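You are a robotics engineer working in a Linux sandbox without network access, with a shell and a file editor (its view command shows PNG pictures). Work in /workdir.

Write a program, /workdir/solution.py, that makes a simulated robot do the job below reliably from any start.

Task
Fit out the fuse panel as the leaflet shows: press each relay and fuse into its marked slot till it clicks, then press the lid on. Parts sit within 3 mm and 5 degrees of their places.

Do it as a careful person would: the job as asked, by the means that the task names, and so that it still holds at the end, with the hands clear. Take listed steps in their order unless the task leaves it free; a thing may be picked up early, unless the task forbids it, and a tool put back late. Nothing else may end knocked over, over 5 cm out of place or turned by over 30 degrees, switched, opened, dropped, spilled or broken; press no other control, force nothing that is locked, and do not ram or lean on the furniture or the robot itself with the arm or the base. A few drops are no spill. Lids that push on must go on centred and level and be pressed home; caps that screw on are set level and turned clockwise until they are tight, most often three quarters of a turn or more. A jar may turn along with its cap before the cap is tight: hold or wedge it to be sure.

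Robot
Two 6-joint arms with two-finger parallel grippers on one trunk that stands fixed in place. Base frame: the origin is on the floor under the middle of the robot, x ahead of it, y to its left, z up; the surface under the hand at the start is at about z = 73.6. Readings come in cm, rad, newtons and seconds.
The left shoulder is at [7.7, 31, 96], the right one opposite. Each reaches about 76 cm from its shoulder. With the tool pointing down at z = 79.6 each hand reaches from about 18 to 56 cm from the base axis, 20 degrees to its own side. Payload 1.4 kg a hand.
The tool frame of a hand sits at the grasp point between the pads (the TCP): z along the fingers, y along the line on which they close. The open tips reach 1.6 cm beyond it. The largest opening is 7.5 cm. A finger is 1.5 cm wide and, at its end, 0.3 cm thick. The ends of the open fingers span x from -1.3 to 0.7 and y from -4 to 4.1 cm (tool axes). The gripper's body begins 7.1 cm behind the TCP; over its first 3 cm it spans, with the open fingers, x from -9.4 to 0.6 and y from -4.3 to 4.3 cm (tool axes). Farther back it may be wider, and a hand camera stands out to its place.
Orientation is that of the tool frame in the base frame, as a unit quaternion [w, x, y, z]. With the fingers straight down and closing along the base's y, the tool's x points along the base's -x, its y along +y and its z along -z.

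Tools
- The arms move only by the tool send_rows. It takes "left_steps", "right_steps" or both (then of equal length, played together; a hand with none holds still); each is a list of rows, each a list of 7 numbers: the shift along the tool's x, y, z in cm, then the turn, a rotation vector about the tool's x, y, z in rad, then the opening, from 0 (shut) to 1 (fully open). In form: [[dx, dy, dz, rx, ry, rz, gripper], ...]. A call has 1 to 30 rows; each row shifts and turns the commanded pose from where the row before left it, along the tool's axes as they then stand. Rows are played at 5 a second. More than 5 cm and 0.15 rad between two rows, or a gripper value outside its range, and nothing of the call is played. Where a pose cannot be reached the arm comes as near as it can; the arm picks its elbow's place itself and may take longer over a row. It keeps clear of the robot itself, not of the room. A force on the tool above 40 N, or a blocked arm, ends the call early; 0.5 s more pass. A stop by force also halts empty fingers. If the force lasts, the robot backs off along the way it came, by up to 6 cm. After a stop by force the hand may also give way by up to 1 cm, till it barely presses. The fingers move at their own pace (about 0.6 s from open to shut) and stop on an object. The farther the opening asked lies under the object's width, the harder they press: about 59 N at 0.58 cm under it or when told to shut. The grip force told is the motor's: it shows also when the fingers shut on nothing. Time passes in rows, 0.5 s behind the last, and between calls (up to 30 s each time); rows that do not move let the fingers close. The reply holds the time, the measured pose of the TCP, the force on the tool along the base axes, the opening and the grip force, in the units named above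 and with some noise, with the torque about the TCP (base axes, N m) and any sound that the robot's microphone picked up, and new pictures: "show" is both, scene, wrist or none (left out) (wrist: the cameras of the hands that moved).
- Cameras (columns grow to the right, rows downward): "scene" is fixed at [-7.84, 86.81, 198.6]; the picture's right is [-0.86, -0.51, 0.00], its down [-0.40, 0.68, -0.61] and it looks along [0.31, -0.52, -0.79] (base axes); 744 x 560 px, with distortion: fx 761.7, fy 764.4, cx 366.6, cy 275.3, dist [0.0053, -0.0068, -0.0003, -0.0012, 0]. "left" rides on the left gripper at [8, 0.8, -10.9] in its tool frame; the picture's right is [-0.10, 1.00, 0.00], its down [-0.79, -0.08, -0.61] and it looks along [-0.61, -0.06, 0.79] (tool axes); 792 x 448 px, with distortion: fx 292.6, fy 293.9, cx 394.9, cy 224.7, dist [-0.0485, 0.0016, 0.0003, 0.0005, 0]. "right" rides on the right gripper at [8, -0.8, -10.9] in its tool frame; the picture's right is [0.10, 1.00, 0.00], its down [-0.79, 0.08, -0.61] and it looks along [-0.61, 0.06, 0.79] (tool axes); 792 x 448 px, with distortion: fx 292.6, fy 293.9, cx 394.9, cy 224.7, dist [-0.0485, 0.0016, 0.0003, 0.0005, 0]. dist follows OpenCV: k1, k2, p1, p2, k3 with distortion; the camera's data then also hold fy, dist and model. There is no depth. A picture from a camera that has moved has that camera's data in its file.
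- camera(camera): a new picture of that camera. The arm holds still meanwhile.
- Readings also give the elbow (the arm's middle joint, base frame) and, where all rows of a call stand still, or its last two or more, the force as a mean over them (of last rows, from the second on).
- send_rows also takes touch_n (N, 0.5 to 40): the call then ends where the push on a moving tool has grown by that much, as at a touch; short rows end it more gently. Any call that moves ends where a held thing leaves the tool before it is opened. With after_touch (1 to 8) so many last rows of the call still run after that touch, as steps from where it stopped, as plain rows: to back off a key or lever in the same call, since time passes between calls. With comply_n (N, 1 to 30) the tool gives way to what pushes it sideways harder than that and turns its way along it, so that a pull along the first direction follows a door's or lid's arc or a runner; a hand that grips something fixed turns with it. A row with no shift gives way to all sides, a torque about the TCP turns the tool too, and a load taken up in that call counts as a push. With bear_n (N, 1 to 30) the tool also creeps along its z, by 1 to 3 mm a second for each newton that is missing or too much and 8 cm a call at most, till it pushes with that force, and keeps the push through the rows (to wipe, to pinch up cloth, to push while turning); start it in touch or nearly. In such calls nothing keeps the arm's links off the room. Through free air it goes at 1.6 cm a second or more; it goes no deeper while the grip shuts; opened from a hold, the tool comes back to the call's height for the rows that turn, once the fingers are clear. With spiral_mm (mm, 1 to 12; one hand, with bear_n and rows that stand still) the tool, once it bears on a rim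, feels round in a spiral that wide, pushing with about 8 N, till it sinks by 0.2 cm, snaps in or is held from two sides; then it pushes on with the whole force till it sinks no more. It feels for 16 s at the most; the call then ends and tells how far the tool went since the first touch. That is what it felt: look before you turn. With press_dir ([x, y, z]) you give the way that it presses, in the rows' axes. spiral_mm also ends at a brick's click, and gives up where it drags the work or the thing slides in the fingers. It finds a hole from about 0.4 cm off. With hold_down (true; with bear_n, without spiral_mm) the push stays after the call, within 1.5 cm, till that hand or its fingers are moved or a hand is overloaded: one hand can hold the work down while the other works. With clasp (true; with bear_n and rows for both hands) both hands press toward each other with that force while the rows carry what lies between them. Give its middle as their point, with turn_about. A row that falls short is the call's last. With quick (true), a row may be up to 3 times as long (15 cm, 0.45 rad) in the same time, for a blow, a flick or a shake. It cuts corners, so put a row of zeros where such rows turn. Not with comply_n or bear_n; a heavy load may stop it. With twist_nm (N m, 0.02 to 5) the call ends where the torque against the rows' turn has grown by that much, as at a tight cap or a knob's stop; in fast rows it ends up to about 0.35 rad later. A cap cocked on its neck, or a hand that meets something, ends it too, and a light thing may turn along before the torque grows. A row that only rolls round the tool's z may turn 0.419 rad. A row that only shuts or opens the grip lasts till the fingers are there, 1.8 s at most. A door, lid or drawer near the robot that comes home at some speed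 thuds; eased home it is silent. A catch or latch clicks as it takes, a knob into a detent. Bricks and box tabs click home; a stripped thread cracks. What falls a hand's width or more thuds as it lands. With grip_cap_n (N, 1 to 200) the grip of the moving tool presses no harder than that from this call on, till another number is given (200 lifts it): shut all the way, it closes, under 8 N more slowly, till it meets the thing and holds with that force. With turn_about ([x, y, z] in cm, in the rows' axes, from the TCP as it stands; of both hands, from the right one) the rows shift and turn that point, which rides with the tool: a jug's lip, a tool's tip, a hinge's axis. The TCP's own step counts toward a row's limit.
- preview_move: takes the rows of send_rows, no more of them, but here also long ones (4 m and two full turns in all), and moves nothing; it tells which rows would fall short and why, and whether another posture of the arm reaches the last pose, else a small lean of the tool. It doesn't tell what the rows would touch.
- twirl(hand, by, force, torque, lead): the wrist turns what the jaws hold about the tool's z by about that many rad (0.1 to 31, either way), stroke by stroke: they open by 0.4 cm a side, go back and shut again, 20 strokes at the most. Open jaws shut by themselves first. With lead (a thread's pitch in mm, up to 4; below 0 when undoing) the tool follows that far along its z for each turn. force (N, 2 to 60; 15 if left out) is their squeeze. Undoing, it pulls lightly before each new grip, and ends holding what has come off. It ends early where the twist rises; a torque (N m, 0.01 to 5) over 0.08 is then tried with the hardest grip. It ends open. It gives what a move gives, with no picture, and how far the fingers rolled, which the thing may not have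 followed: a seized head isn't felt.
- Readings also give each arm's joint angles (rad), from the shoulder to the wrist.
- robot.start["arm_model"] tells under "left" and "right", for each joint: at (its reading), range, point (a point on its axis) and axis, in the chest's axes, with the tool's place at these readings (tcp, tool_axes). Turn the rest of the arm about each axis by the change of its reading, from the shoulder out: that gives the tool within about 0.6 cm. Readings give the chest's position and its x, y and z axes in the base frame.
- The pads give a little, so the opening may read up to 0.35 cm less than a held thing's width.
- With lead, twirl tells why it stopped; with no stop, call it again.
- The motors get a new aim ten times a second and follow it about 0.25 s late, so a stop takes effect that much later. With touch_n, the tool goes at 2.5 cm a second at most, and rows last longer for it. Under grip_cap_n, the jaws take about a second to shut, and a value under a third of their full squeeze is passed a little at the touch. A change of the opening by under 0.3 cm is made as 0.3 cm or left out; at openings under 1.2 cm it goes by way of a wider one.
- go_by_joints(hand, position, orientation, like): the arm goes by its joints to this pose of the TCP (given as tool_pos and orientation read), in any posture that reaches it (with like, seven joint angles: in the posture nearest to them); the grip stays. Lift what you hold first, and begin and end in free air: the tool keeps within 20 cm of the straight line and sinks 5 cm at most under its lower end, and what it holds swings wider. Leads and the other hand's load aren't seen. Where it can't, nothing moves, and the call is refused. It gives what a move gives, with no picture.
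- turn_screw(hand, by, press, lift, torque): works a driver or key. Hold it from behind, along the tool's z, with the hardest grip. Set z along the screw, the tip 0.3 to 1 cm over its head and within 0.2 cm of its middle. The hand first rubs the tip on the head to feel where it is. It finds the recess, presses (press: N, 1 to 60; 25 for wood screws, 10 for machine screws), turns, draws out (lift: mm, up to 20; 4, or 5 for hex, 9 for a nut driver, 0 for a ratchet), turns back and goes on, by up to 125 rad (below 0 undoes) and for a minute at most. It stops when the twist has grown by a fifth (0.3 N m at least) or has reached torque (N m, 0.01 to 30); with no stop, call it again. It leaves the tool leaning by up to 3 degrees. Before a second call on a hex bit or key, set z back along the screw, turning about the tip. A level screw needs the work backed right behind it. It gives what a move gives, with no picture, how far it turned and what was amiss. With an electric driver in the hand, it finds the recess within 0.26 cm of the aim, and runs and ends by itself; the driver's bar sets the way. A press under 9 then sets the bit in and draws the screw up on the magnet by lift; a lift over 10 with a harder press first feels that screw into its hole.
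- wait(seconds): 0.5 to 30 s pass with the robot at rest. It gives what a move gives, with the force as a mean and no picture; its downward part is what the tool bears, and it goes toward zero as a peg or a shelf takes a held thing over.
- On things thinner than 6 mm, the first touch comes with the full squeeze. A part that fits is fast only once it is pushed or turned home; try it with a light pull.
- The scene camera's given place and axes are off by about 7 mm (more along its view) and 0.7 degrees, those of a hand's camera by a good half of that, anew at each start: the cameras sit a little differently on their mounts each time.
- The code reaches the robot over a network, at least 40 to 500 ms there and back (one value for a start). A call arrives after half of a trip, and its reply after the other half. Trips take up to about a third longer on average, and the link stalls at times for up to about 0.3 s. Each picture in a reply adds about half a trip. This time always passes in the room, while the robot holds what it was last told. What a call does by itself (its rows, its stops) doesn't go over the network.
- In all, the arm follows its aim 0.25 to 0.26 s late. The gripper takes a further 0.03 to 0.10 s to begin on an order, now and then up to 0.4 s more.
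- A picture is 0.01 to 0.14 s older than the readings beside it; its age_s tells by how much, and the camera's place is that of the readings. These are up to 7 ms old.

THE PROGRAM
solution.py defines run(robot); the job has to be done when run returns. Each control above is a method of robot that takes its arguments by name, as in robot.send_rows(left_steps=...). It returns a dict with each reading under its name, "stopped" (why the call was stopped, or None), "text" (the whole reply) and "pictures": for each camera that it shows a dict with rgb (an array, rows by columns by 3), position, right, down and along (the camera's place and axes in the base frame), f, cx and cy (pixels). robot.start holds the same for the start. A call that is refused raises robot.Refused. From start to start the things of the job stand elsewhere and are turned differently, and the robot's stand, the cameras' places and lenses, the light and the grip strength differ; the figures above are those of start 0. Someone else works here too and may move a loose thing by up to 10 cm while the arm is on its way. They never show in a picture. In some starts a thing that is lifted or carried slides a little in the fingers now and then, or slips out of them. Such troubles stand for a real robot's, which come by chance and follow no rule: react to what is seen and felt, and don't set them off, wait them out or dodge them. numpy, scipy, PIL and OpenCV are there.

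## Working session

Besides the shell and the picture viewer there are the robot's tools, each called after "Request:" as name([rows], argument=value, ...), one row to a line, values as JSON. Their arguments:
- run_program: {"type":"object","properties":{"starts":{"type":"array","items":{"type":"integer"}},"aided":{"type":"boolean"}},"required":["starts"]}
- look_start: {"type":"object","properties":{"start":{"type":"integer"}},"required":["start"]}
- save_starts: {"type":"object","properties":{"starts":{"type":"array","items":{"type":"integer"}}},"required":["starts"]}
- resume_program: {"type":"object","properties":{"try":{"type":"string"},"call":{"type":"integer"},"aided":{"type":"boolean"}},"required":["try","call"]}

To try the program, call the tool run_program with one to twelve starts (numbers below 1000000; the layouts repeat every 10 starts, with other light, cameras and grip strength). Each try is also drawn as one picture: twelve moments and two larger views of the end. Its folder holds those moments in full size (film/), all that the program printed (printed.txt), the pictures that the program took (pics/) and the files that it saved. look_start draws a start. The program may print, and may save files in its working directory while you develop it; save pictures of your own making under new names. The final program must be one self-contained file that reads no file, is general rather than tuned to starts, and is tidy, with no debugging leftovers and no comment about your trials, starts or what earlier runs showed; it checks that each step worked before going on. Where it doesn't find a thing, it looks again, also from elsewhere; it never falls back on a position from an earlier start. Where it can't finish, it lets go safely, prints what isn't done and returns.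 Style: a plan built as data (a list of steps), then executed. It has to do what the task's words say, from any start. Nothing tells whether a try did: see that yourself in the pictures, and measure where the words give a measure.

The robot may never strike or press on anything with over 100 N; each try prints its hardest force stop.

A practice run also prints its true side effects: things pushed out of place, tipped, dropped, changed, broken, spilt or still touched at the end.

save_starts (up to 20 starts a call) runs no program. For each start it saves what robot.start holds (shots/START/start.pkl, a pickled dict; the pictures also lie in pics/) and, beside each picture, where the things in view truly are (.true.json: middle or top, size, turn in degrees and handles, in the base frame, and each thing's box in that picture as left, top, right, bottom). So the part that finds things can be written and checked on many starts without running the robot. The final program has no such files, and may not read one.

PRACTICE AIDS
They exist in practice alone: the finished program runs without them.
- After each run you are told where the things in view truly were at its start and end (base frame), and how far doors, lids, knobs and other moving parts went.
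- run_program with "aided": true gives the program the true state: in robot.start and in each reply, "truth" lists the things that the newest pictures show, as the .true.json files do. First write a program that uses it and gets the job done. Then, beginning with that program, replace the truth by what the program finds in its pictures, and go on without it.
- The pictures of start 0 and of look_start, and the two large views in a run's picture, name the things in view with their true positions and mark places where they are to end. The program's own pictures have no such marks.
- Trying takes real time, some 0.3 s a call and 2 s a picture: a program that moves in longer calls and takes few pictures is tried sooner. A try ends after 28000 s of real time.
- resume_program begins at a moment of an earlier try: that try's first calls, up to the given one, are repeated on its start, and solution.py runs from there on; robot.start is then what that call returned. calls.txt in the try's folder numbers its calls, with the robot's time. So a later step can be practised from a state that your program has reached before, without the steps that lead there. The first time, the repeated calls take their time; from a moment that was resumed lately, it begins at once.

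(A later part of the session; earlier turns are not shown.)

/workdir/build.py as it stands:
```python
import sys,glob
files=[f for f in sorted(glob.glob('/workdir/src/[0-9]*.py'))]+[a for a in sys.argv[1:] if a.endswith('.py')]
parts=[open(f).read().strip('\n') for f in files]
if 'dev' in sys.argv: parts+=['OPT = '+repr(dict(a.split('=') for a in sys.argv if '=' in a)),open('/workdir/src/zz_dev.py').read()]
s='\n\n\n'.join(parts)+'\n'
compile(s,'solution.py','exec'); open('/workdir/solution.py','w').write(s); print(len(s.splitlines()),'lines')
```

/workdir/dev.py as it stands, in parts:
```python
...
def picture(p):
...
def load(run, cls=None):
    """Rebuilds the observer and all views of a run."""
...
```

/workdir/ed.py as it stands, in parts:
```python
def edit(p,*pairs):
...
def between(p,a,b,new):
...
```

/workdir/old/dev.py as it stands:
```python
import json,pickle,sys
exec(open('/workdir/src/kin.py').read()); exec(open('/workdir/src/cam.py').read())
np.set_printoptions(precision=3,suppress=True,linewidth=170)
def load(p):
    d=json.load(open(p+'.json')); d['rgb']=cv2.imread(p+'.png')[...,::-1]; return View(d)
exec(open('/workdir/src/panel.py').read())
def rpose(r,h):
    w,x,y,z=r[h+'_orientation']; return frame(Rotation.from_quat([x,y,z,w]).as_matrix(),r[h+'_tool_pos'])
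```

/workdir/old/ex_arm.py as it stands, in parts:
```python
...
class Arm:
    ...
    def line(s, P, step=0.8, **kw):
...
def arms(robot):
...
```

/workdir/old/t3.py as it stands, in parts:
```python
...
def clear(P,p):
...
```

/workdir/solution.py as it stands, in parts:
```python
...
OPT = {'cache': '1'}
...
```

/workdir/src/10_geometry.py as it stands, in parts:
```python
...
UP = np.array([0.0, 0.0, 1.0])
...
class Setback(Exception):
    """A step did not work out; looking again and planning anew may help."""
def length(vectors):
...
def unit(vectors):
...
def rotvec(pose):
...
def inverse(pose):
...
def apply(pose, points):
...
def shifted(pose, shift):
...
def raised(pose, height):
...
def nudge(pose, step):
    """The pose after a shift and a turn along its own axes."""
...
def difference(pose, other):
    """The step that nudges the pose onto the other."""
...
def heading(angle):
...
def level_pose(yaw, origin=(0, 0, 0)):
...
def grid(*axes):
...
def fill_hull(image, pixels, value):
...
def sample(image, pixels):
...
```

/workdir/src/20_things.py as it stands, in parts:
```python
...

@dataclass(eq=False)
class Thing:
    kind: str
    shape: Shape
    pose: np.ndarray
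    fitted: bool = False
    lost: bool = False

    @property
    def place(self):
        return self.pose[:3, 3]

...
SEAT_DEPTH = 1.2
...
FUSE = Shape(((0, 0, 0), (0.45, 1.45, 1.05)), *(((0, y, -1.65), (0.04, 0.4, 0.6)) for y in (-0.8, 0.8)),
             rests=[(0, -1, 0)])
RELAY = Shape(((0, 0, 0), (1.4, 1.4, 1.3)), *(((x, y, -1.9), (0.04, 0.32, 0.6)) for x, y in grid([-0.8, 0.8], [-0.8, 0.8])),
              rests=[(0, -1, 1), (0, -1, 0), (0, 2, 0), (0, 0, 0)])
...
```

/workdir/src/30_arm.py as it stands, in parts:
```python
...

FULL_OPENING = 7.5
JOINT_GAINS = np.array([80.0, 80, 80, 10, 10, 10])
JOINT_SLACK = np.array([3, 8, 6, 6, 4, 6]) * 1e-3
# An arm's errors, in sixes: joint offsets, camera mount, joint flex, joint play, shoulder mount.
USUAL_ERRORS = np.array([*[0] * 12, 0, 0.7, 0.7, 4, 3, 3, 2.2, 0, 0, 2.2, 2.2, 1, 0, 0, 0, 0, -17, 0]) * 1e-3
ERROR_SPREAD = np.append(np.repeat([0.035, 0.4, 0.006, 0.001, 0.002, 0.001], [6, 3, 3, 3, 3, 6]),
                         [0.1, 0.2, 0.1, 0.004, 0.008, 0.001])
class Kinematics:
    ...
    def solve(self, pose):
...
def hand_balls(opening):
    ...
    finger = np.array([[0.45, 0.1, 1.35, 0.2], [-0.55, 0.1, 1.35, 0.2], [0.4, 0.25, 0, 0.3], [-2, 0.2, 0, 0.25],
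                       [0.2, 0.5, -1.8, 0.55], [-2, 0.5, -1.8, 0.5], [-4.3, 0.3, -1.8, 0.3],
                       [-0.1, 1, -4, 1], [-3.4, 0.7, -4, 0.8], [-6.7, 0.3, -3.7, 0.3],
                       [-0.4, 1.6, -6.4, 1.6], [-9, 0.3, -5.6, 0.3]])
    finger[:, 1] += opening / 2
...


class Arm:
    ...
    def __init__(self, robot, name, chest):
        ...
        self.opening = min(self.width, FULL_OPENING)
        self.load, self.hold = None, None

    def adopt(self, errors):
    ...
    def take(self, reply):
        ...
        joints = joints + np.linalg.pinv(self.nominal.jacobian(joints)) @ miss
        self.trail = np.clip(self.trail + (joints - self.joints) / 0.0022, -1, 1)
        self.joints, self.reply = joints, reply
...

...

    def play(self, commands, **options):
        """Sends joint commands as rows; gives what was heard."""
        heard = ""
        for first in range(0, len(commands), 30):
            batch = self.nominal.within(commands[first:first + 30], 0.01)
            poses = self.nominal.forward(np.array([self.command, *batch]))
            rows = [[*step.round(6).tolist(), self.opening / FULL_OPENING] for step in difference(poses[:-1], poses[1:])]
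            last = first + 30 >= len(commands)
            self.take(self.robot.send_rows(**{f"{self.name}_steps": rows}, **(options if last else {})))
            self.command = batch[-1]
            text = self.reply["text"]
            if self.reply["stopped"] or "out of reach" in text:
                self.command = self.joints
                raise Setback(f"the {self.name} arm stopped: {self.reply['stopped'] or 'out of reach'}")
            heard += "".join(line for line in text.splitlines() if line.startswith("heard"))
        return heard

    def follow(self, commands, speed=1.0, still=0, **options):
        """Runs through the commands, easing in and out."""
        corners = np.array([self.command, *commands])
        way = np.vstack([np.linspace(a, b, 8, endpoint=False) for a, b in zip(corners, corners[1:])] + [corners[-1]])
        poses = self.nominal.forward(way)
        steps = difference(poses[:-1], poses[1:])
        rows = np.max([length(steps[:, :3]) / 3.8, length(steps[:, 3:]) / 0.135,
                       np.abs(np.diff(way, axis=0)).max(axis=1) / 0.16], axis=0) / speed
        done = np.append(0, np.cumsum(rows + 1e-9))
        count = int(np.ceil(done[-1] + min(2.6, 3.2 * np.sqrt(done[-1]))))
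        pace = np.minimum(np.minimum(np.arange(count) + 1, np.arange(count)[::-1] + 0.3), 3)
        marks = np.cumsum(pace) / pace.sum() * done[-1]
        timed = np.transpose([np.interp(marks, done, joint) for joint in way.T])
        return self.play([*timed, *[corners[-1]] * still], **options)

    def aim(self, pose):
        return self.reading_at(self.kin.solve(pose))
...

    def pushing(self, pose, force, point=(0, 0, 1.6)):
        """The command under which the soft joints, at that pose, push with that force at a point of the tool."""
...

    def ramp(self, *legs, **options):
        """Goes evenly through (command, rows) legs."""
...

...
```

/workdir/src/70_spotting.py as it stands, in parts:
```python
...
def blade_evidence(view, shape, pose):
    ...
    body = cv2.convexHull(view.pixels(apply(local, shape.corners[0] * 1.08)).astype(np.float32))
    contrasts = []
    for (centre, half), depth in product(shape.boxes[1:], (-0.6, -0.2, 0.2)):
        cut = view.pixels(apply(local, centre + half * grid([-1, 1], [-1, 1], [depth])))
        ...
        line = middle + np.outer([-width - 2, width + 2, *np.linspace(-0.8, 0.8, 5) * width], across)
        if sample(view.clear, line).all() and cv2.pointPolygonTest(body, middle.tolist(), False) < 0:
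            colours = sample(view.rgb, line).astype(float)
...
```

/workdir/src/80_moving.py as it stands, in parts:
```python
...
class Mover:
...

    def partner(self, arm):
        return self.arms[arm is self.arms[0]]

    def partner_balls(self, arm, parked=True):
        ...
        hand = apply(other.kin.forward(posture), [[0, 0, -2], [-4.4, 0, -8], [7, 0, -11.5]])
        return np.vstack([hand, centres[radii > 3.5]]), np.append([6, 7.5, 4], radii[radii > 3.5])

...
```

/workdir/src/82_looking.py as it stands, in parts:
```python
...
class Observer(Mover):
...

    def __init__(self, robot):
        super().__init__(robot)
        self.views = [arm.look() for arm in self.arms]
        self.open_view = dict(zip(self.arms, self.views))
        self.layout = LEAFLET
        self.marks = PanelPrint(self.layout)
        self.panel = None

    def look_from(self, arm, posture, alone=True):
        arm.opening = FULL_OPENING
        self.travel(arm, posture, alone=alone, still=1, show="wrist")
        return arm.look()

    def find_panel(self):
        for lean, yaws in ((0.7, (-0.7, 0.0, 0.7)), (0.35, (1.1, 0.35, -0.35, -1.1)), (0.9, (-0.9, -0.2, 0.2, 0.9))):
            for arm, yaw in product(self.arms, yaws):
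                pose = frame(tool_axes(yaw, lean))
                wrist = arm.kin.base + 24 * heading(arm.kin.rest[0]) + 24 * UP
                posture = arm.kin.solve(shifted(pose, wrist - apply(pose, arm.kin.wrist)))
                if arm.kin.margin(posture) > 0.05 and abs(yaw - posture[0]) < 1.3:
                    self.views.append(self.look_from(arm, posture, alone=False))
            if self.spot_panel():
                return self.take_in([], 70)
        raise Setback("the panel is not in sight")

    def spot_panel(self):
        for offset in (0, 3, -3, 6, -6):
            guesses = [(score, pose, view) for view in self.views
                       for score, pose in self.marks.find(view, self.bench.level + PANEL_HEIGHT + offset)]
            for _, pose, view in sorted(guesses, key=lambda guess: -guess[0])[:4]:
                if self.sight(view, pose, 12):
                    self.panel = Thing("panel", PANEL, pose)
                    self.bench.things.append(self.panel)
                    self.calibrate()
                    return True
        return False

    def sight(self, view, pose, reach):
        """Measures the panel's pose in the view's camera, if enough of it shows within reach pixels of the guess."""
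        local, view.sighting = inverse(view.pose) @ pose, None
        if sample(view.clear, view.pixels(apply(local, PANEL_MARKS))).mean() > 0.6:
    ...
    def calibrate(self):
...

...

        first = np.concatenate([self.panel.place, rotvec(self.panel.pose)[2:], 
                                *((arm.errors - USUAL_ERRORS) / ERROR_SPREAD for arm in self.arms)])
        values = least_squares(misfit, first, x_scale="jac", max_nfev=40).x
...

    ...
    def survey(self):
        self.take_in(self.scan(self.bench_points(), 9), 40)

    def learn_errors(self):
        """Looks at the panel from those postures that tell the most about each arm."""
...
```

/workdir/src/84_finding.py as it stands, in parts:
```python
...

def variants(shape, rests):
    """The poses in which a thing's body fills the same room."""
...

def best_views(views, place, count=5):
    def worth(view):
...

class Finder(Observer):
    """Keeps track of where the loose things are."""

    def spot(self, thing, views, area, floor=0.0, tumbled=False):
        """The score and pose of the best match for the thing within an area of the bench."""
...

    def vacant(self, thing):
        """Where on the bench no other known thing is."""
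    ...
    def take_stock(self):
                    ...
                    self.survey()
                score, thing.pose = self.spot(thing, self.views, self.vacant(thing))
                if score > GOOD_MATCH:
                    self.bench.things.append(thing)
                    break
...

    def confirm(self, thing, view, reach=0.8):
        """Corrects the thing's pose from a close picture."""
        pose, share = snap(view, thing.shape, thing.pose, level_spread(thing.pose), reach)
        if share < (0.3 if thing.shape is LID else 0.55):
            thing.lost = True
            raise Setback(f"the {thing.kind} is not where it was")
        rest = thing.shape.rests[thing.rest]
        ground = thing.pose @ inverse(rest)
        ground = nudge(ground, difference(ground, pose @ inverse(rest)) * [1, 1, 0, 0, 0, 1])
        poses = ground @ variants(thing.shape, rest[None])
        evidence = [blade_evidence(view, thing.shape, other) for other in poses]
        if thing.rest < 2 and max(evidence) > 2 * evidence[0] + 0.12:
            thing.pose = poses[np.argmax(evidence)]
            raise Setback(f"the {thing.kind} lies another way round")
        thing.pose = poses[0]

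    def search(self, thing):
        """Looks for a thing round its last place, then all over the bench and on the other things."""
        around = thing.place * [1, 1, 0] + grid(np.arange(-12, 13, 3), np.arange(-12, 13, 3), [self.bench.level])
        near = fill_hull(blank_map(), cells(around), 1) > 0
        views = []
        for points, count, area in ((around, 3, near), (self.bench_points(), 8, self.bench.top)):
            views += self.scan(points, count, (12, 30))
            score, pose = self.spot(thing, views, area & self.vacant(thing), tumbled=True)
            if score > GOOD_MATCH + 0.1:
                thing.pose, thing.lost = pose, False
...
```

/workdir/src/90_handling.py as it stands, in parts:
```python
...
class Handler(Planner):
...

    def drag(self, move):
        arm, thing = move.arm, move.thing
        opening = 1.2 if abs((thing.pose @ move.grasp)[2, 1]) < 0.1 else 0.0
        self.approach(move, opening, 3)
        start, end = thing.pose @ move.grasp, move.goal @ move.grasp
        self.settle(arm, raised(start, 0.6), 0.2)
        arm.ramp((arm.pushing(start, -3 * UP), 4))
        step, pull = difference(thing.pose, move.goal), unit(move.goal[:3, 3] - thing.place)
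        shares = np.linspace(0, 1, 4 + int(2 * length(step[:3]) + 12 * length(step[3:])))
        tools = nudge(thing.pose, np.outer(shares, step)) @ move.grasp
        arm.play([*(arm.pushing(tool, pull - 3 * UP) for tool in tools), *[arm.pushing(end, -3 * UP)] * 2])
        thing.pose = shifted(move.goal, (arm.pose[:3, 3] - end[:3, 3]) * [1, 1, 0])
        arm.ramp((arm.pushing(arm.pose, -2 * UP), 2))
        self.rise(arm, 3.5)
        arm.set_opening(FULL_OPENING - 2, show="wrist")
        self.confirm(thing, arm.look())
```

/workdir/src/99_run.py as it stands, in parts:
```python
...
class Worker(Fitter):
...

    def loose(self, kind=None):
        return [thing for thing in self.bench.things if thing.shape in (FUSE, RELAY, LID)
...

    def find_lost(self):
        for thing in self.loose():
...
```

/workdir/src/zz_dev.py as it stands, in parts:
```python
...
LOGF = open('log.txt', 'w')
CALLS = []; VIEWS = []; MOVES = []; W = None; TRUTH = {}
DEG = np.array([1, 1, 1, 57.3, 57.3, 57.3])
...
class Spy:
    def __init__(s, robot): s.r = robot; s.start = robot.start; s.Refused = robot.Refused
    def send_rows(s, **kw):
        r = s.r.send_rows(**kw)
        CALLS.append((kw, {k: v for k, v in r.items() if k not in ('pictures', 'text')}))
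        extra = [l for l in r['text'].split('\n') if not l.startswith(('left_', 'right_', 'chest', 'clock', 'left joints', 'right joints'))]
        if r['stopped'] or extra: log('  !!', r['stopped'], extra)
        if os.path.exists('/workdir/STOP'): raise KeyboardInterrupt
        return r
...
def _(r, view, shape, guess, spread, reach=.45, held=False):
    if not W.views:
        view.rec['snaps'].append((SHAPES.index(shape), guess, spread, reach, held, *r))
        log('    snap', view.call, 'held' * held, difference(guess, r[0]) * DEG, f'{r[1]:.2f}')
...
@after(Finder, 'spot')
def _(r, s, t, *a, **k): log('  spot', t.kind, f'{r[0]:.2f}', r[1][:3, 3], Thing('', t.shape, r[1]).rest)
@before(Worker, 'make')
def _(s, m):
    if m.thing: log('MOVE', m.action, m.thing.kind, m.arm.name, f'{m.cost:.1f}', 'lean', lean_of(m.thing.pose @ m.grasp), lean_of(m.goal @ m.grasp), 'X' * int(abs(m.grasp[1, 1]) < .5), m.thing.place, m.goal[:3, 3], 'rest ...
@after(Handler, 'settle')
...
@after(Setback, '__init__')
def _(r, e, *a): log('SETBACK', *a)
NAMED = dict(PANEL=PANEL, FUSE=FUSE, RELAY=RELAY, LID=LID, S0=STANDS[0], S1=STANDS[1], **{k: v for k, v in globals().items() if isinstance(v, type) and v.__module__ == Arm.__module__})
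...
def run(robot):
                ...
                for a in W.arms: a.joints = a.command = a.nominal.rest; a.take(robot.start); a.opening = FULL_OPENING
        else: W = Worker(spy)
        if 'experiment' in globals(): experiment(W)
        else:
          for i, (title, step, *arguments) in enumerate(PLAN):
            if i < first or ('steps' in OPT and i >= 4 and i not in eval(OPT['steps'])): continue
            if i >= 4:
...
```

```bash
cd /workdir
grep -hE "MOVE fit|feel|bear|seat|heard|picked" runs/012_start7/log.txt | grep -v "MOVE fit 60 A right" | head -50 | cut -c1-170;  grep -hE "feel|bear|seat|heard" runs/012_start0/log.txt | head -24 | cut -c1-170
```

```text
[43 168s] MOVE fit FAN left 2.0 lean -37 53 X [38.78 -7.61 75.17] [54.21 14.47 79.07] rest 0
[55 210s] MOVE fit FAN left 2.0 lean -37 53 X [38.8  -7.6  75.17] [54.21 14.47 79.07] rest 0
[67 246s] MOVE fit FAN left 2.0 lean -37 53 X [38.84 -7.68 75.17] [54.21 14.47 79.07] rest 0
[76 274s] MOVE fit FAN left 2.0 lean -37 53 X [38.79 -7.61 75.17] [54.21 14.47 79.07] rest 0
[89 313s] MOVE fit FAN left 2.0 lean -37 53 X [38.77 -7.62 75.17] [54.99 10.14 79.07] rest 0
[212 645s] MOVE fit 40 A left 2.2 lean -37 53  [25.43 20.65 74.22] [50.66  9.36 78.82] rest 0
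[217 655s]   picked 2.81 [-0.09 -0.01 -0.23 -0.01 -0.9   0.  ]
[218 660s]   seat 0.88209575 [-0.09  0.02  0.    0.06  0.05  0.04] [-0.09  0.02  0.    0.06  0.05  0.04]
[220 666s]   feel [-0.25 -0.04 -0.31] [ 0.42  0.79 -0.46] ([50.6, 8.7, 79.3], 98.0, 1)
[221 669s]   feel [-0.25  0.03 -0.3 ] [ 0.45  0.89 -0.64] ([50.5, 8.7, 79.3], 98.0, 1)
[222 673s]   feel [-0.3   0.13 -0.27] [ 0.29  1.1  -0.18] ([50.5, 8.7, 79.3], 98.0, 1)
[223 676s]   feel [-0.18  0.11 -0.31] [-0.01  0.9  -0.33] ([50.6, 8.7, 79.3], 98.0, 1)
[224 680s]   feel [-0.24  0.08 -0.28] [ 0.12  0.7  -0.53] ([50.5, 8.7, 79.3], 98.0, 1)
[225 683s]   feel [-0.13  0.02 -0.4 ] [-0.03  0.75 -0.44] ([50.7, 8.6, 79.2], 99.0, 1)
[231 696s] MOVE fit 40 A left 1.8 lean -37 53  [25.56 20.22 74.22] [50.66  9.36 78.82] rest 0
[237 706s]   picked 2.81 [-0.05  0.01  0.1  -0.25 -0.    0.  ]
[238 711s]   seat 0.8750056 [-0.13 -0.   -0.02  0.08  0.05  0.01] [-0.13 -0.   -0.02  0.08  0.05  0.01]
[241 718s]   feel [-0.32  0.07 -0.24] [0.02 1.05 0.07] ([50.3, 8.5, 79.3], 99.0, 1)
[242 721s]   feel [-0.32 -0.   -0.23] [-0.09  0.96 -0.05] ([50.4, 8.5, 79.3], 99.0, 1)
[243 724s]   feel [-0.41  0.   -0.22] [ 0.19  0.87 -0.04] ([50.3, 8.5, 79.3], 99.0, 1)
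[244 728s]   feel [-0.18 -0.14 -0.24] [ 0.25  0.44 -0.33] ([50.6, 8.5, 79.3], 99.0, 1)
[245 731s]   feel [-0.36 -0.14 -0.29] [ 0.69  0.48 -0.4 ] ([50.5, 8.7, 79.3], 99.0, 1)
[246 735s]   feel [-0.28  0.04 -0.25] [ 0.27  0.6  -0.36] ([50.5, 8.7, 79.3], 99.0, 1)
[252 748s] MOVE fit 40 A left 1.8 lean -37 53  [25.87 19.84 74.22] [50.66  9.36 78.82] rest 0
[257 756s]   picked 2.81 [ 0.07 -0.01 -0.05 -0.21 -0.11  0.  ]
[258 762s]   seat 0.8764048 [-0.08  0.08 -0.04  0.09  0.09  0.07] [-0.08  0.08 -0.04  0.09  0.09  0.07]
[261 768s]   feel [-0.27  0.04 -0.19] [-0.01  0.66 -0.25] ([50.4, 8.5, 79.3], 99.0, 1)
[262 772s]   feel [-0.29  0.   -0.2 ] [-0.02  0.74 -0.28] ([50.4, 8.5, 79.3], 99.0, 1)
[263 775s]   feel [-0.31 -0.01 -0.26] [ 0.22  0.75 -0.09] ([50.4, 8.6, 79.3], 99.0, 1)
[264 778s]   feel [-0.21 -0.07 -0.29] [ 0.12  0.75 -0.14] ([50.6, 8.7, 79.3], 99.0, 1)
[265 782s]   feel [-0.28 -0.09 -0.27] [ 0.57  0.65 -0.33] ([50.5, 8.7, 79.3], 99.0, 1)
[266 785s]   feel [-0.23 -0.09 -0.29] [ 0.34  0.79 -0.32] ([50.6, 8.7, 79.3], 99.0, 1)
[272 798s] MOVE fit 40 A left 2.4 lean -37 53  [26.04 19.57 74.22] [50.66  9.36 78.82] rest 0
[279 808s]   picked 2.81 [ 0.03 -0.02 -0.23 -0.13 -0.52  0.  ]
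[280 813s]   seat 0.8788013 [-0.05  0.07  0.    0.1   0.05  0.12] [-0.05  0.07  0.    0.1   0.05  0.12]
[283 820s]   feel [-0.17 -0.01 -0.43] [-0.05  0.73 -0.17] ([50.7, 8.6, 79.2], 99.0, 0)
[284 824s]   feel [-0.19 -0.22 -0.45] [ 0.46  0.88 -0.19] ([50.7, 8.6, 79.1], 99.0, 0)
[285 827s]   feel [-0.18 -0.09 -0.51] [ 0.8   0.92 -0.49] ([50.7, 8.6, 79.1], 99.0, 1)
[286 830s]   feel [-0.2  -0.09 -0.49] [ 0.87  0.84 -0.63] ([50.7, 8.6, 79.1], 99.0, 1)
[287 834s]   feel [-0.18 -0.02 -0.46] [ 1.1   0.86 -0.8 ] ([50.7, 8.6, 79.1], 99.0, 1)
[288 837s]   feel [-0.13  0.03 -0.47] [ 0.85  0.91 -0.65] ([50.7, 8.6, 79.1], 99.0, 1)
[301 865s]   picked 2.81 [ 0.07  0.04 -0.29  0.17 -0.22  0.  ]
[306 876s] MOVE fit 40 A left 1.1 lean -37 53  [29.77 37.7  74.22] [50.66  9.36 78.82] rest 0
[311 888s]   picked 2.81 [ 0.12 -0.03  0.13 -0.06  0.16  0.  ]
[312 894s]   seat 0.8744624 [-0.04  0.07  0.01  0.01  0.05  0.18] [-0.04  0.07  0.01  0.02  0.05  0.18]
[314 899s]   feel [-0.15 -0.05 -0.4 ] [-0.13  0.9  -0.35] ([50.7, 8.6, 79.1], 99.0, 1)
[315 902s]   feel [-0.16 -0.09 -0.43] [ 0.07  0.81 -0.4 ] ([50.7, 8.6, 79.1], 99.0, 1)
[316 906s]   feel [-0.24 -0.19 -0.48] [ 0.65  0.87 -0.55] ([50.7, 8.6, 79.1], 99.0, 1)
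[317 909s]   feel [-0.13 -0.03 -0.42] [ 0.63  0.77 -0.71] ([50.7, 8.6, 79.1], 99.0, 1)
[318 913s]   feel [-0.2  -0.11 -0.41] [ 1.09  0.8  -0.89] ([50.7, 8.6, 79.1], 98.0, 1)
[248 809s]   seat 0.8462717 [-0.05 -0.01 -0.06 -0.04  0.07 -0.09] [-0.05 -0.01 -0.06 -0.04  0.07 -0.09]
[253 818s]   feel [-0.19 -0.01 -0.26] [-0.04  0.17 -0.04] ([54.2, 17.0, 79.3], 96.0, 0)
[254 822s]   feel [-0.2  -0.   -0.39] [-0.06  0.21  0.09] ([54.2, 17.0, 79.2], 96.0, 0)
[255 825s]   feel [-0.23 -0.06 -0.34] [0.18 0.15 0.11] ([54.2, 17.0, 79.2], 96.0, 0)
[256 829s]   feel [-0.24 -0.06 -0.37] [0.08 0.42 0.11] ([54.2, 17.0, 79.2], 96.0, 0)
[257 832s]   feel [-0.23 -0.06 -0.35] [ 0.35  0.31 -0.03] ([54.2, 17.0, 79.2], 96.0, 0)
[258 836s]   feel [-0.17  0.08 -0.47] [ 0.53 -0.19 -0.33] ([54.2, 17.0, 79.1], 96.0, 1)
[271 865s]   seat 0.8543618 [-0.06 -0.03 -0.04 -0.02  0.09 -0.12] [-0.06 -0.03 -0.04 -0.02  0.09 -0.12]
[276 875s]   feel [-0.47  0.18  0.  ] [-0.26  0.58 -0.08] ([53.8, 17.0, 79.5], 96.0, 0)
[277 878s]   feel [-0.19 -0.05 -0.3 ] [ 0.   -0.27 -0.26] ([54.2, 16.9, 79.3], 96.0, 1)
[278 882s]   feel [-0.2  -0.1  -0.31] [ 0.07 -0.02 -0.  ] ([54.2, 16.9, 79.3], 96.0, 0)
[279 885s]   feel [-0.17 -0.   -0.32] [ 0.12 -0.31 -0.11] ([54.2, 16.9, 79.3], 96.0, 1)
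[280 889s]   feel [-0.18 -0.03 -0.33] [ 0.59 -0.13 -0.29] ([54.2, 17.0, 79.3], 96.0, 1)
[281 892s]   feel [-0.17  0.04 -0.29] [ 0.01  0.   -0.26] ([54.2, 17.0, 79.3], 96.0, 0)
[385 1188s]   seat 0.821468 [-0.1   0.07 -0.05  0.07  0.1  -0.01] [-0.1   0.07 -0.05  0.07  0.1  -0.01]
[390 1198s]   feel [-1.1   0.32 -0.82] [-0.24  2.35  0.97] ([52.8, 17.3, 79.1], 141.0, 88)
[391 1199s]   bear 10 [ 1.73 -0.44  0.04 -0.04 -1.56 -0.25] [0.3, 0.5, 6.4] ([52.2, 17.4, 79.0], 131.0, 89)
[392 1200s]   bear 15 [ 2.22 -0.46 -0.35  0.32 -1.38  0.05] [2.7, 2.5, 12.5] ([52.1, 17.4, 79.0], 95.0, 90)
[393 1201s]   bear 20 [ 2.42 -0.43 -0.55  0.6  -1.4   0.16] [5.2, -0.6, 18.5] ([52.0, 17.4, 79.0], 7.0, 90)
[394 1203s]   bear 25 [ 2.71 -0.45 -1.13  0.29 -1.83 -0.21] [6.2, 2.0, 19.2] ([52.0, 17.4, 79.0], 7.0, 90)
[712 2049s]   seat 0.8793642 [-0.07  0.16 -0.03  0.09  0.03  0.12] [-0.07  0.16 -0.03  0.09  0.03  0.12]
[717 2058s]   feel [-0.52  0.21 -0.2 ] [0.19 0.91 0.97] ([49.9, 12.5, 79.3], 95.0, 1)
[718 2062s]   feel [-0.48  0.31 -0.16] [-0.27  1.02  0.99] ([49.9, 12.4, 79.3], 96.0, 2)
[719 2065s]   feel [-0.5  -0.13 -0.21] [-0.13  1.04  1.04] ([50.0, 12.1, 79.3], 96.0, 2)
```

```bash
cd /workdir && cat > /tmp/a.py <<'E'
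from dev import *
for run,upto in (('012_start0',394),('012_start7',95),('013_start0',19),('014_start0',100),('007_start0',0)):
  if not upto: continue
  o=load(run); X=[];Y=[]
  last={}
  for m in o.d['moves']: last[m[0]]=m
  for c,m in last.items():
    if c>upto: continue
    r=o.d['calls'][c-1][1]; a=o.arms[m[1]=='right']
    T,P,A=a.nominal.chain(m[3]); tau=a.nominal.jacobian(m[3]).T@r[a.name+'_wrist_force']/100+A@r[a.name+'_moment']
    if m[3][2]>.6: X.append(m[2][-1]-m[3]); Y.append(tau)
    if abs(X[-1][3])>.09: print(c,X[-1]*1000,tau,tau/X[-1])
  X,Y=np.array(X),np.array(Y); g=(X*Y).sum(0)/(X*X).sum(0); print(run,len(X),g,(Y-g*X).std(0),(Y-g*X).mean(0))
E
python3 - < /tmp/a.py
```

```text
391 [  0.11  73.78  20.1  163.26 -25.28  10.74] [ 0.28 -2.97 -1.99 -1.27  0.28 -0.07] [2666.86  -40.25  -98.86   -7.77  -11.21   -6.28]
392 [  0.65  91.64  48.82 258.67 -47.61  18.24] [ 1.36 -5.83 -4.16 -2.55  0.61 -0.11] [2087.72  -63.67  -85.3    -9.85  -12.84   -5.98]
393 [ -3.1  121.93  76.75 338.9  -61.95  21.9 ] [ 0.39 -8.8  -6.92 -3.91  0.45 -0.11] [-124.81  -72.2   -90.14  -11.53   -7.21   -5.08]
394 [ -5.78 140.72  93.58 435.04 -72.32  15.85] [ 1.64 -9.06 -6.96 -4.    0.89  0.02] [-283.12  -64.42  -74.42   -9.2   -12.29    1.04]
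012_start0 374 [-15.48 -39.86 -34.19  -9.42  -7.52  -3.74] [0.39 0.71 1.01 0.63 0.13 0.11] [ 0.06  0.21 -0.24  0.11 -0.    0.01]
012_start7 77 [-24.74  -7.09 -50.82  -1.42   5.48  -4.31] [0.26 0.43 0.8  0.59 0.11 0.08] [ 0.09  0.03  0.12  0.05  0.02 -0.01]
17 [ -6.67  30.78  14.13  95.75 -18.08  -4.5 ] [ 0.76 -3.77 -3.02 -1.66  0.31  0.14] [-113.83 -122.48 -213.59  -17.3   -17.03  -30.01]
18 [ -6.9   73.56  46.9  246.78 -36.95  -2.05] [ 1.38 -5.6  -3.26 -2.07  0.48  0.2 ] [-200.15  -76.14  -69.49   -8.37  -12.92  -97.43]
19 [ -4.12 118.88  80.79 397.24 -43.3   -2.26] [ 1.19 -9.05 -7.05 -4.    0.39  0.08] [-289.19  -76.12  -87.23  -10.08   -9.05  -36.93]
013_start0 19 [-80.25 -76.9  -84.04  -9.76 -11.68 -11.41] [0.38 0.72 1.   0.51 0.09 0.07] [ 0.2  -0.02 -0.03  0.09  0.03  0.03]
014_start0 94 [  2.03 -66.91 -33.91 -10.54  -7.93  -1.4 ] [0.33 0.64 1.   0.56 0.16 0.07] [-0.   -0.42  0.05 -0.02 -0.02  0.01]
```

```bash
cd /workdir && cat > /tmp/a.py <<'E'
from ed import *
edit('30_arm.py',
("""USUAL_ERRORS = np.array([*[0] * 12, 0, 0.7, 0.7, 4, 3, 3, 2.2, 0, 0, 2.2, 2.2, 1, 0, 0, 0, 0, -17, 0]) * 1e-3
""","""USUAL_ERRORS = np.array([*[0] * 12, *JOINT_FLEX, *JOINT_PLAY * np.array([1, 0, 0, 1, 1, 0.5]), 0, 0, 0, 0, -0.017, 0])
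"""),
("# An arm's errors, in sixes","""JOINT_FLEX = np.array([0.7, 0.7, 0.7, 4, 3, 3]) * 1e-3
JOINT_PLAY = 0.0022
# An arm's errors, in sixes"""),
("(joints - self.joints) / 0.0022","(joints - self.joints) / JOINT_PLAY"))
between('30_arm.py','    def play(self','    def follow(','''    def play(self, commands, **options):
        """Sends joint commands as rows, splitting those that are too long; gives what was heard."""
        way = np.vstack([self.command, self.nominal.within(commands, 0.01)])
        poses = self.nominal.forward(way)
        splits = 1 + (length(difference(poses[:-1], poses[1:]).reshape(-1, 2, 3)) / [4.5, 0.14]).max(axis=1).astype(int)
        commands, heard = np.vstack([np.linspace(a, b, n + 1)[1:] for a, b, n in zip(way, way[1:], splits)]), ""
        for first in range(0, len(commands), 30):
            batch = commands[first:first + 30]
            poses = self.nominal.forward(np.vstack([self.command, batch]))
            rows = [[*step.round(6).tolist(), self.opening / FULL_OPENING] for step in difference(poses[:-1], poses[1:])]
            last = first + 30 >= len(commands)
            self.take(self.robot.send_rows(**{f"{self.name}_steps": rows}, **(options if last else {})))
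            self.command = batch[-1]
            text, stopped = self.reply["text"], self.reply["stopped"]
            if stopped or "out of reach" in text:
                self.anchor()
                raise Setback(f"the {self.name} arm stopped: {stopped or 'out of reach'}")
            heard += "".join(line for line in text.splitlines() if line.startswith("heard"))
        return heard

    def anchor(self):
        """After a stop, rows count from a pose that is not told. This makes them count from the present one."""
        self.command = self.joints
        pose = self.nominal.forward(self.command)
        quaternion = np.roll(Rotation.from_matrix(pose[:3, :3]).as_quat(), 1)
        try:
            self.take(self.robot.go_by_joints(hand=self.name, position=pose[:3, 3].tolist(), orientation=quaternion.tolist(),
                                              like=list(self.reply[f"{self.name}_joint angles"])))
            self.adrift = False
        except self.robot.Refused:
            self.adrift = True

''')
edit('30_arm.py',("        self.load, self.hold = None, None\n","        self.load, self.hold, self.adrift = None, None, False\n"))
between('30_arm.py','    def pushing(self','    def ramp(','''    def strain(self, posture, force, point):
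        """The torques that a push at a point of the tool takes, and how far the readings run ahead under them."""
        torque, weight = self.kin.jacobian(posture, point).T @ force / 100, self.nominal.gravity(posture)
        return torque, JOINT_FLEX * torque + JOINT_PLAY * (np.tanh(weight / 0.1) - np.tanh((weight - torque) / 0.1))

    def pushing(self, pose, force, point=FINGERTIP):
        """The command under which the soft joints, at that pose, push with that force."""
        posture = self.kin.solve(pose)
        torque, ahead = self.strain(posture, force, point)
        return self.reading_at(posture) + ahead + torque / JOINT_GAINS

    def pose_under(self, force, point=FINGERTIP):
        return self.kin.forward(self.posture - self.strain(self.posture, force, point)[1])

''')
edit('30_arm.py',("FULL_OPENING = 7.5\n","FULL_OPENING = 7.5\nFINGERTIP = np.array([0, 0, 1.6])\n"),
("[-4.3, 0.3, -1.8, 0.3]","[-4.2, 0.45, -1.9, 0.45]"),
("[-3.4, 0.7, -4, 0.8], [-6.7, 0.3, -3.7, 0.3]","[-3.4, 0.9, -4, 0.95], [-6.3, 0.8, -4.1, 0.85]"),
("[-9, 0.3, -5.6, 0.3]","[-4.4, 1.3, -6.2, 1.3], [-8.4, 1, -6.1, 1.1]"))

edit('70_spotting.py',
("        if sample(view.clear, line).all() and cv2.pointPolygonTest(body, middle.tolist(), False) < 0:",
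 "        if sample(view.clear, line).all() and (in_front or cv2.pointPolygonTest(body, middle.tolist(), False) < 0):"),
("    contrasts = []\n","    contrasts, in_front = [], inverse(local)[2, 3] < -shape.half[2]\n"))

edit('80_moving.py',("    def partner(self, arm):",'''    def choose_parking(self):
        """An idle arm waits as far out to its side as there is room."""
        obstacles = self.bench.without()
        for arm, swing in product(self.arms, np.arange(-0.3, 1.2, 0.15)):
            posture = self.drawn_in(arm, swing * np.sign(arm.kin.base[1]))
            centres, radii = arm.balls(posture, FULL_OPENING)
            if (obstacles.distance(centres) - radii).min() > 2:
                self.parking[arm] = posture

    def partner(self, arm):'''),
("np.append([6, 7.5, 4], radii[radii > 3.5])","np.append([6, 7.5, 4], radii[radii > 3.5]) + 2"))

between('84_finding.py','def variants(','def best_views','')
between('84_finding.py','    def spot(self','    def vacant(','''    def spot(self, thing, views, area, rest):
        """The best match for the thing, resting in that way, within an area of the bench."""
        shape = thing.shape
        half = np.abs(rest[:3, :3]) @ shape.half
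        score, centre, yaw = best_rectangle(self.bench.overlay(views, thing.kind, rest[2, 3] + half[2]) * area, half[:2])
        ground = level_pose(yaw, [*centre, self.bench.level])
        views = best_views(views, (ground @ rest)[:3, 3])
        turns = level_pose(np.arange(0, 4, 1 if shape is RELAY else 2) * np.pi / 2) @ rest
        evidence, steps, shares = np.zeros(len(turns)), [np.zeros(6)], [0.05]
        for view in views:
            pose, share = snap(view, shape, ground @ rest, level_spread(rest))
            steps.append(difference(ground, pose @ inverse(rest)) * [1, 1, 0, 0, 0, 1])
            shares.append(share)
            evidence += [share * blade_evidence(view, shape, pose @ inverse(rest) @ turn) for turn in turns]
        pose = nudge(ground, np.average(steps, axis=0, weights=np.square(shares))) @ turns[evidence.argmax()]
        agreement = sum(snap(view, shape, pose, level_spread(pose, 0, 0), 0.2)[1] for view in views) / max(len(views), 1)
        second, first = np.sort(evidence)[-2:] / (sum(shares) + 0.5)
        return Match(score, score + agreement + first, first - second, pose)

''')
edit('84_finding.py',("class Finder(Observer):",'''@dataclass
class Match:
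    """How well the colour fits, how well everything does, and how clear it is which way the blades point."""

    colour: float
    overall: float
    clarity: float
    pose: np.ndarray


class Finder(Observer):'''),
("""                score, thing.pose = self.spot(thing, self.views, self.vacant(thing))
                if score > GOOD_MATCH:
""","""                match = self.spot(thing, self.views, self.vacant(thing), shape.rests[0])
                if match.colour > GOOD_MATCH:
                    thing.pose, thing.lost = match.pose, shape in (FUSE, RELAY) and match.clarity < 0.08
"""))
between('84_finding.py','    def confirm(self',None,'''    def confirm(self, thing, view, reach=0.8):
        """Corrects the thing's pose from a close picture."""
        pose, share = snap(view, thing.shape, thing.pose, level_spread(thing.pose), reach)
        bare = sample(benchness(view.rgb), view.project(apply(pose, 0.6 * thing.shape.corners[0]))).mean()
        if share < 0.3 + min(bare, 0.3):
            thing.lost = True
            raise Setback(f"the {thing.kind} is not where it was")
        rest = thing.shape.rests[thing.rest]
        ground = thing.pose @ inverse(rest)
        thing.pose = nudge(ground, difference(ground, pose @ inverse(rest)) * [1, 1, 0, 0, 0, 1]) @ rest

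    def search(self, thing):
        """Looks for a thing round its last place, then all over the bench."""
        around = thing.place * [1, 1, 0] + grid(np.arange(-12, 13, 3), np.arange(-12, 13, 3), [self.bench.level])
        near = fill_hull(blank_map(), cells(around + length(thing.shape.half) * np.sign(around - thing.place)), 1) > 0
        views = []
        for points, count, area in ((around, 3, near), (self.bench_points(), 8, self.bench.top)):
            views += self.scan(points, count, (12, 30))
            area = area & self.vacant(thing)
            match = max((self.spot(thing, views, area, rest) for rest in thing.shape.rests), key=lambda match: match.overall)
            if match.colour > GOOD_MATCH + 0.1:
                thing.pose, thing.lost = match.pose, False
                return
        raise Setback(f"the {thing.kind} is not in sight")
''')
edit('82_looking.py',("        self.take_in(self.scan(self.bench_points(), 9), 40)\n","        self.take_in(self.scan(self.bench_points(), 9), 40)\n        self.choose_parking()\n"),
("rotvec(self.panel.pose)[2:], \n","rotvec(self.panel.pose)[2:],\n"))

between('90_handling.py','    def drag(self',None,'''    def drag(self, move):
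        """The fingertips bear on the thing behind its middle, so that it does not tip over its leading edge."""
        arm, thing = move.arm, move.thing
        self.approach(move, 1.2 if abs((thing.pose @ move.grasp)[2, 1]) < 0.1 else 0.0, 3)
        step, pull = difference(thing.pose, move.goal), unit(move.goal[:3, 3] - thing.place)
        outward = unit((thing.place - arm.kin.base) * [1, 1, 0])
        shares = np.linspace(0, 1, 4 + int(2 * length(step[:3]) + 12 * length(step[3:])))
        tools = shifted(nudge(thing.pose, np.outer(shares, step)) @ move.grasp, 0.25 * outward - 0.35 * pull)
        self.settle(arm, raised(tools[0], 0.4), 0.2)
        arm.slide(raised(tools[0], -0.1))
        arm.ramp((arm.pushing(tools[0], -3 * UP), 3), *((arm.pushing(tool, pull - 3 * UP), 1) for tool in tools),
                 (arm.pushing(tools[-1], -3 * UP), 2), (arm.pushing(tools[-1], -2 * UP), 1))
        thing.pose = shifted(move.goal, (arm.pose - tools[-1])[:3, 3] * [1, 1, 0])
        self.rise(arm, 3.5)
        arm.set_opening(FULL_OPENING - 2, show="wrist")
        self.confirm(thing, arm.look())
''')

between('99_run.py','    def loose(self','    def find_lost','''    def __init__(self, robot):
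        super().__init__(robot)
        self.upset = False

    def loose(self, kind=None):
        return [thing for thing in self.bench.things if thing.shape in (FUSE, RELAY, LID)
                and not thing.fitted and kind in (None, thing.kind)]

    def recover(self):
        """Gets the hands empty and off the work."""
        for arm in self.arms:
            thing = arm.load
            if arm.adrift:
                arm.anchor()
            if thing and arm.width < 0.5:
                thing.pose = shifted(thing.pose, (arm.pose[:3, 3] - thing.place) * [1, 1, 0])
                thing.lost, arm.load = True, None
            if arm.load:
                self.rise(arm)
                self.put_down(arm, thing.pose)
            elif arm.pose[2, 3] < self.bench.level + 9:
                self.let_go(arm, FINGER_ROOM * (arm.opening < arm.width - 0.3))
        self.upset = any(arm.adrift for arm in self.arms)

    def persist(self, attempt):
        """Repeats the attempt till it tells that its step is done."""
        reason, self.failed = "it took too many moves", {arm: [] for arm in self.arms}
        for _ in range(ATTEMPTS):
            try:
                if self.upset:
                    self.recover()
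                if attempt():
                    return
            except Setback as setback:
                self.upset, reason = True, setback
        raise Setback(reason)

    def make(self, move):
        """Makes the move. The posture in which it fails is shunned from then on."""
        if np.isinf(move.cost):
            raise Setback("it cannot be reached")
        start = move.thing.pose
        try:
            getattr(self, move.action)(move)
        except Setback:
            self.failed[move.arm].append(move.arm.kin.solve((move.goal if move.arm.load else start) @ move.grasp))
            raise

''')
edit('zz_dev.py',
("def _(r, s, t, *a, **k): log('  spot', t.kind, f'{r[0]:.2f}', r[1][:3, 3], Thing('', t.shape, r[1]).rest)",
 "def _(r, s, t, *a, **k):\n    QUIET.clear(); log('  spot', t.kind, np.array([r.colour, r.overall, r.clarity]), r.pose[:3, 3], Thing('', t.shape, r.pose).rest)\n@before(Finder, 'spot')\ndef _(*a): QUIET.append(1)"),
("    if not W.views:\n","    if not W.views and not QUIET:\n"),
("TRUTH = {}","TRUTH = {}; QUIET = []; SETBACKS = []"),
("'left joints', 'right joints'))]","'left joints', 'right joints', 'stops so far'))]"),
("if os.path.exists('/workdir/STOP'):","if os.path.exists('/workdir/STOP') or r['clock'] > s.start['clock'] + float(OPT.get('cap', 2400)) or len(SETBACKS) > int(OPT.get('setbacks', 20)):"),
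("def _(r, e, *a): log('SETBACK', *a)","def _(r, e, *a): log('SETBACK', *a); SETBACKS.append(a)"),
("    def send_rows(s, **kw):\n        r = s.r.send_rows(**kw)\n","    def send_rows(s, **kw): return s.note(kw, s.r.send_rows(**kw))\n    def go_by_joints(s, **kw): return s.note(kw, s.r.go_by_joints(**kw))\n    def note(s, kw, r):\n"),
("        else: W = Worker(spy)\n        if 'experiment' in globals(): experiment(W)\n        else:\n","        else: W = Worker(spy)\n        if 1:\n"),
("            if i < first or (","            if i >= max(first, 4) and 'experiment' in globals(): experiment(W); break\n            if i < first or ("))
E
python3 - < /tmp/a.py; rm cache/*; cat > ex9.py <<'E'
def experiment(W):
    rnd = np.random.default_rng(int(os.getcwd().split('start')[-1]))
    def trials(arm, seat):
        base = raised(seat, SEAT_DEPTH) @ inverse(arm.hold)
        tips = apply(arm.hold, -(arm.load.shape.half[2] + SEAT_DEPTH) * UP)
        ahead, side = seat[:3, 0], seat[:3, 1]; B = np.transpose([ahead, side, UP])
        def led(poses, forces):
            q = arm.kin.solve(poses); way = np.clip(np.diff(q, axis=0, prepend=q[:1]) / 0.0015, -1, 1)
            return np.array([arm.pushing(p, f, tips) for p, f in zip(poses, forces)]) + JOINT_SLACK * way
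        for k in range(20):
            err = rnd.uniform(-1, 1, 2) * [.15, .12]; touch = shifted(base, B[:, :2] @ err)
            W.settle(arm, raised(touch, 0.35), [0.2, 0.1, 0.2], 2)
            t = np.arange(1, 25); kind = 'ABCD'[k % 4]
            first = list(np.linspace(arm.command, arm.pushing(touch, -2 * UP, tips), 4)[1:])
            if kind == 'A':
                ways = np.outer(np.sin(t * np.pi / 3) * np.minimum(1, (25 - t) / 8), ahead) * 1.15 + np.outer(np.sin(t * np.pi / 12), side) * 0.7
                C = [arm.pushing(shifted(touch, .5 * w), .5 * w - 2.5 * UP, tips) for w in ways]
            if kind == 'B':
                ways = np.sqrt(np.sin(np.pi * t / 24.01))[:, None] * heading(1.05 * t)
                C = [arm.pushing(shifted(touch, .55 * w), .7 * w - 3 * UP, tips) for w in ways]
            if kind == 'C':
                ways = np.outer(np.sin(t * np.pi / 3) * np.minimum(1, (25 - t) / 6), ahead) + np.outer(np.sin(t * np.pi / 12), side) * 0.9
                C = led(shifted(touch, .3 * ways), -2.5 * UP + 0 * ways)
            if kind == 'D':
                ways = np.outer(np.sin(t * np.pi / 3) * np.minimum(1, (25 - t) / 6), side) * .8 + np.outer(np.sin(t * np.pi / 12), ahead) * 1.2
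                C = led(shifted(touch, .3 * ways), -2.5 * UP + 0 * ways)
            arm.play([*first, *C, *[arm.pushing(touch, -2.5 * UP, tips)] * 2])
            m = [(apply(arm.pose_under(-2.5 * UP, tips), tips) - apply(base, tips)) @ B]
            at = shifted(base, B[:, :2] @ m[0][:2])
            h = arm.ramp((arm.pushing(at, -8 * UP, tips), 3))
            m.append((apply(arm.pose_under(-8 * UP, tips), tips) - apply(base, tips)) @ B)
            c, y, tilt = true_near(seat[:3, 3])
            log('TRIAL', kind, arm.load.kind, lean_of(base), err, *m, c, tilt, h)
            arm.ramp((arm.pushing(at, -1 * UP, tips), 2)); arm.slide(raised(base, 2.5 if h else 1.2))
        raise Setback('end')
    W.feel_in = trials
    for row, col in ((2, 1), (0, 3)):
        for _ in range(5):
            try:
                W.find_lost()
                W.make(min((W.plan_carry(t, W.seat(row, col)) for t in W.loose(W.layout[row][col])), key=lambda m: m.cost))
            except Setback as e:
                W.recover()
                if str(e) == 'end': break
E
python3 build.py dev cache=1 ex9.py
```

```text
1921 lines
```

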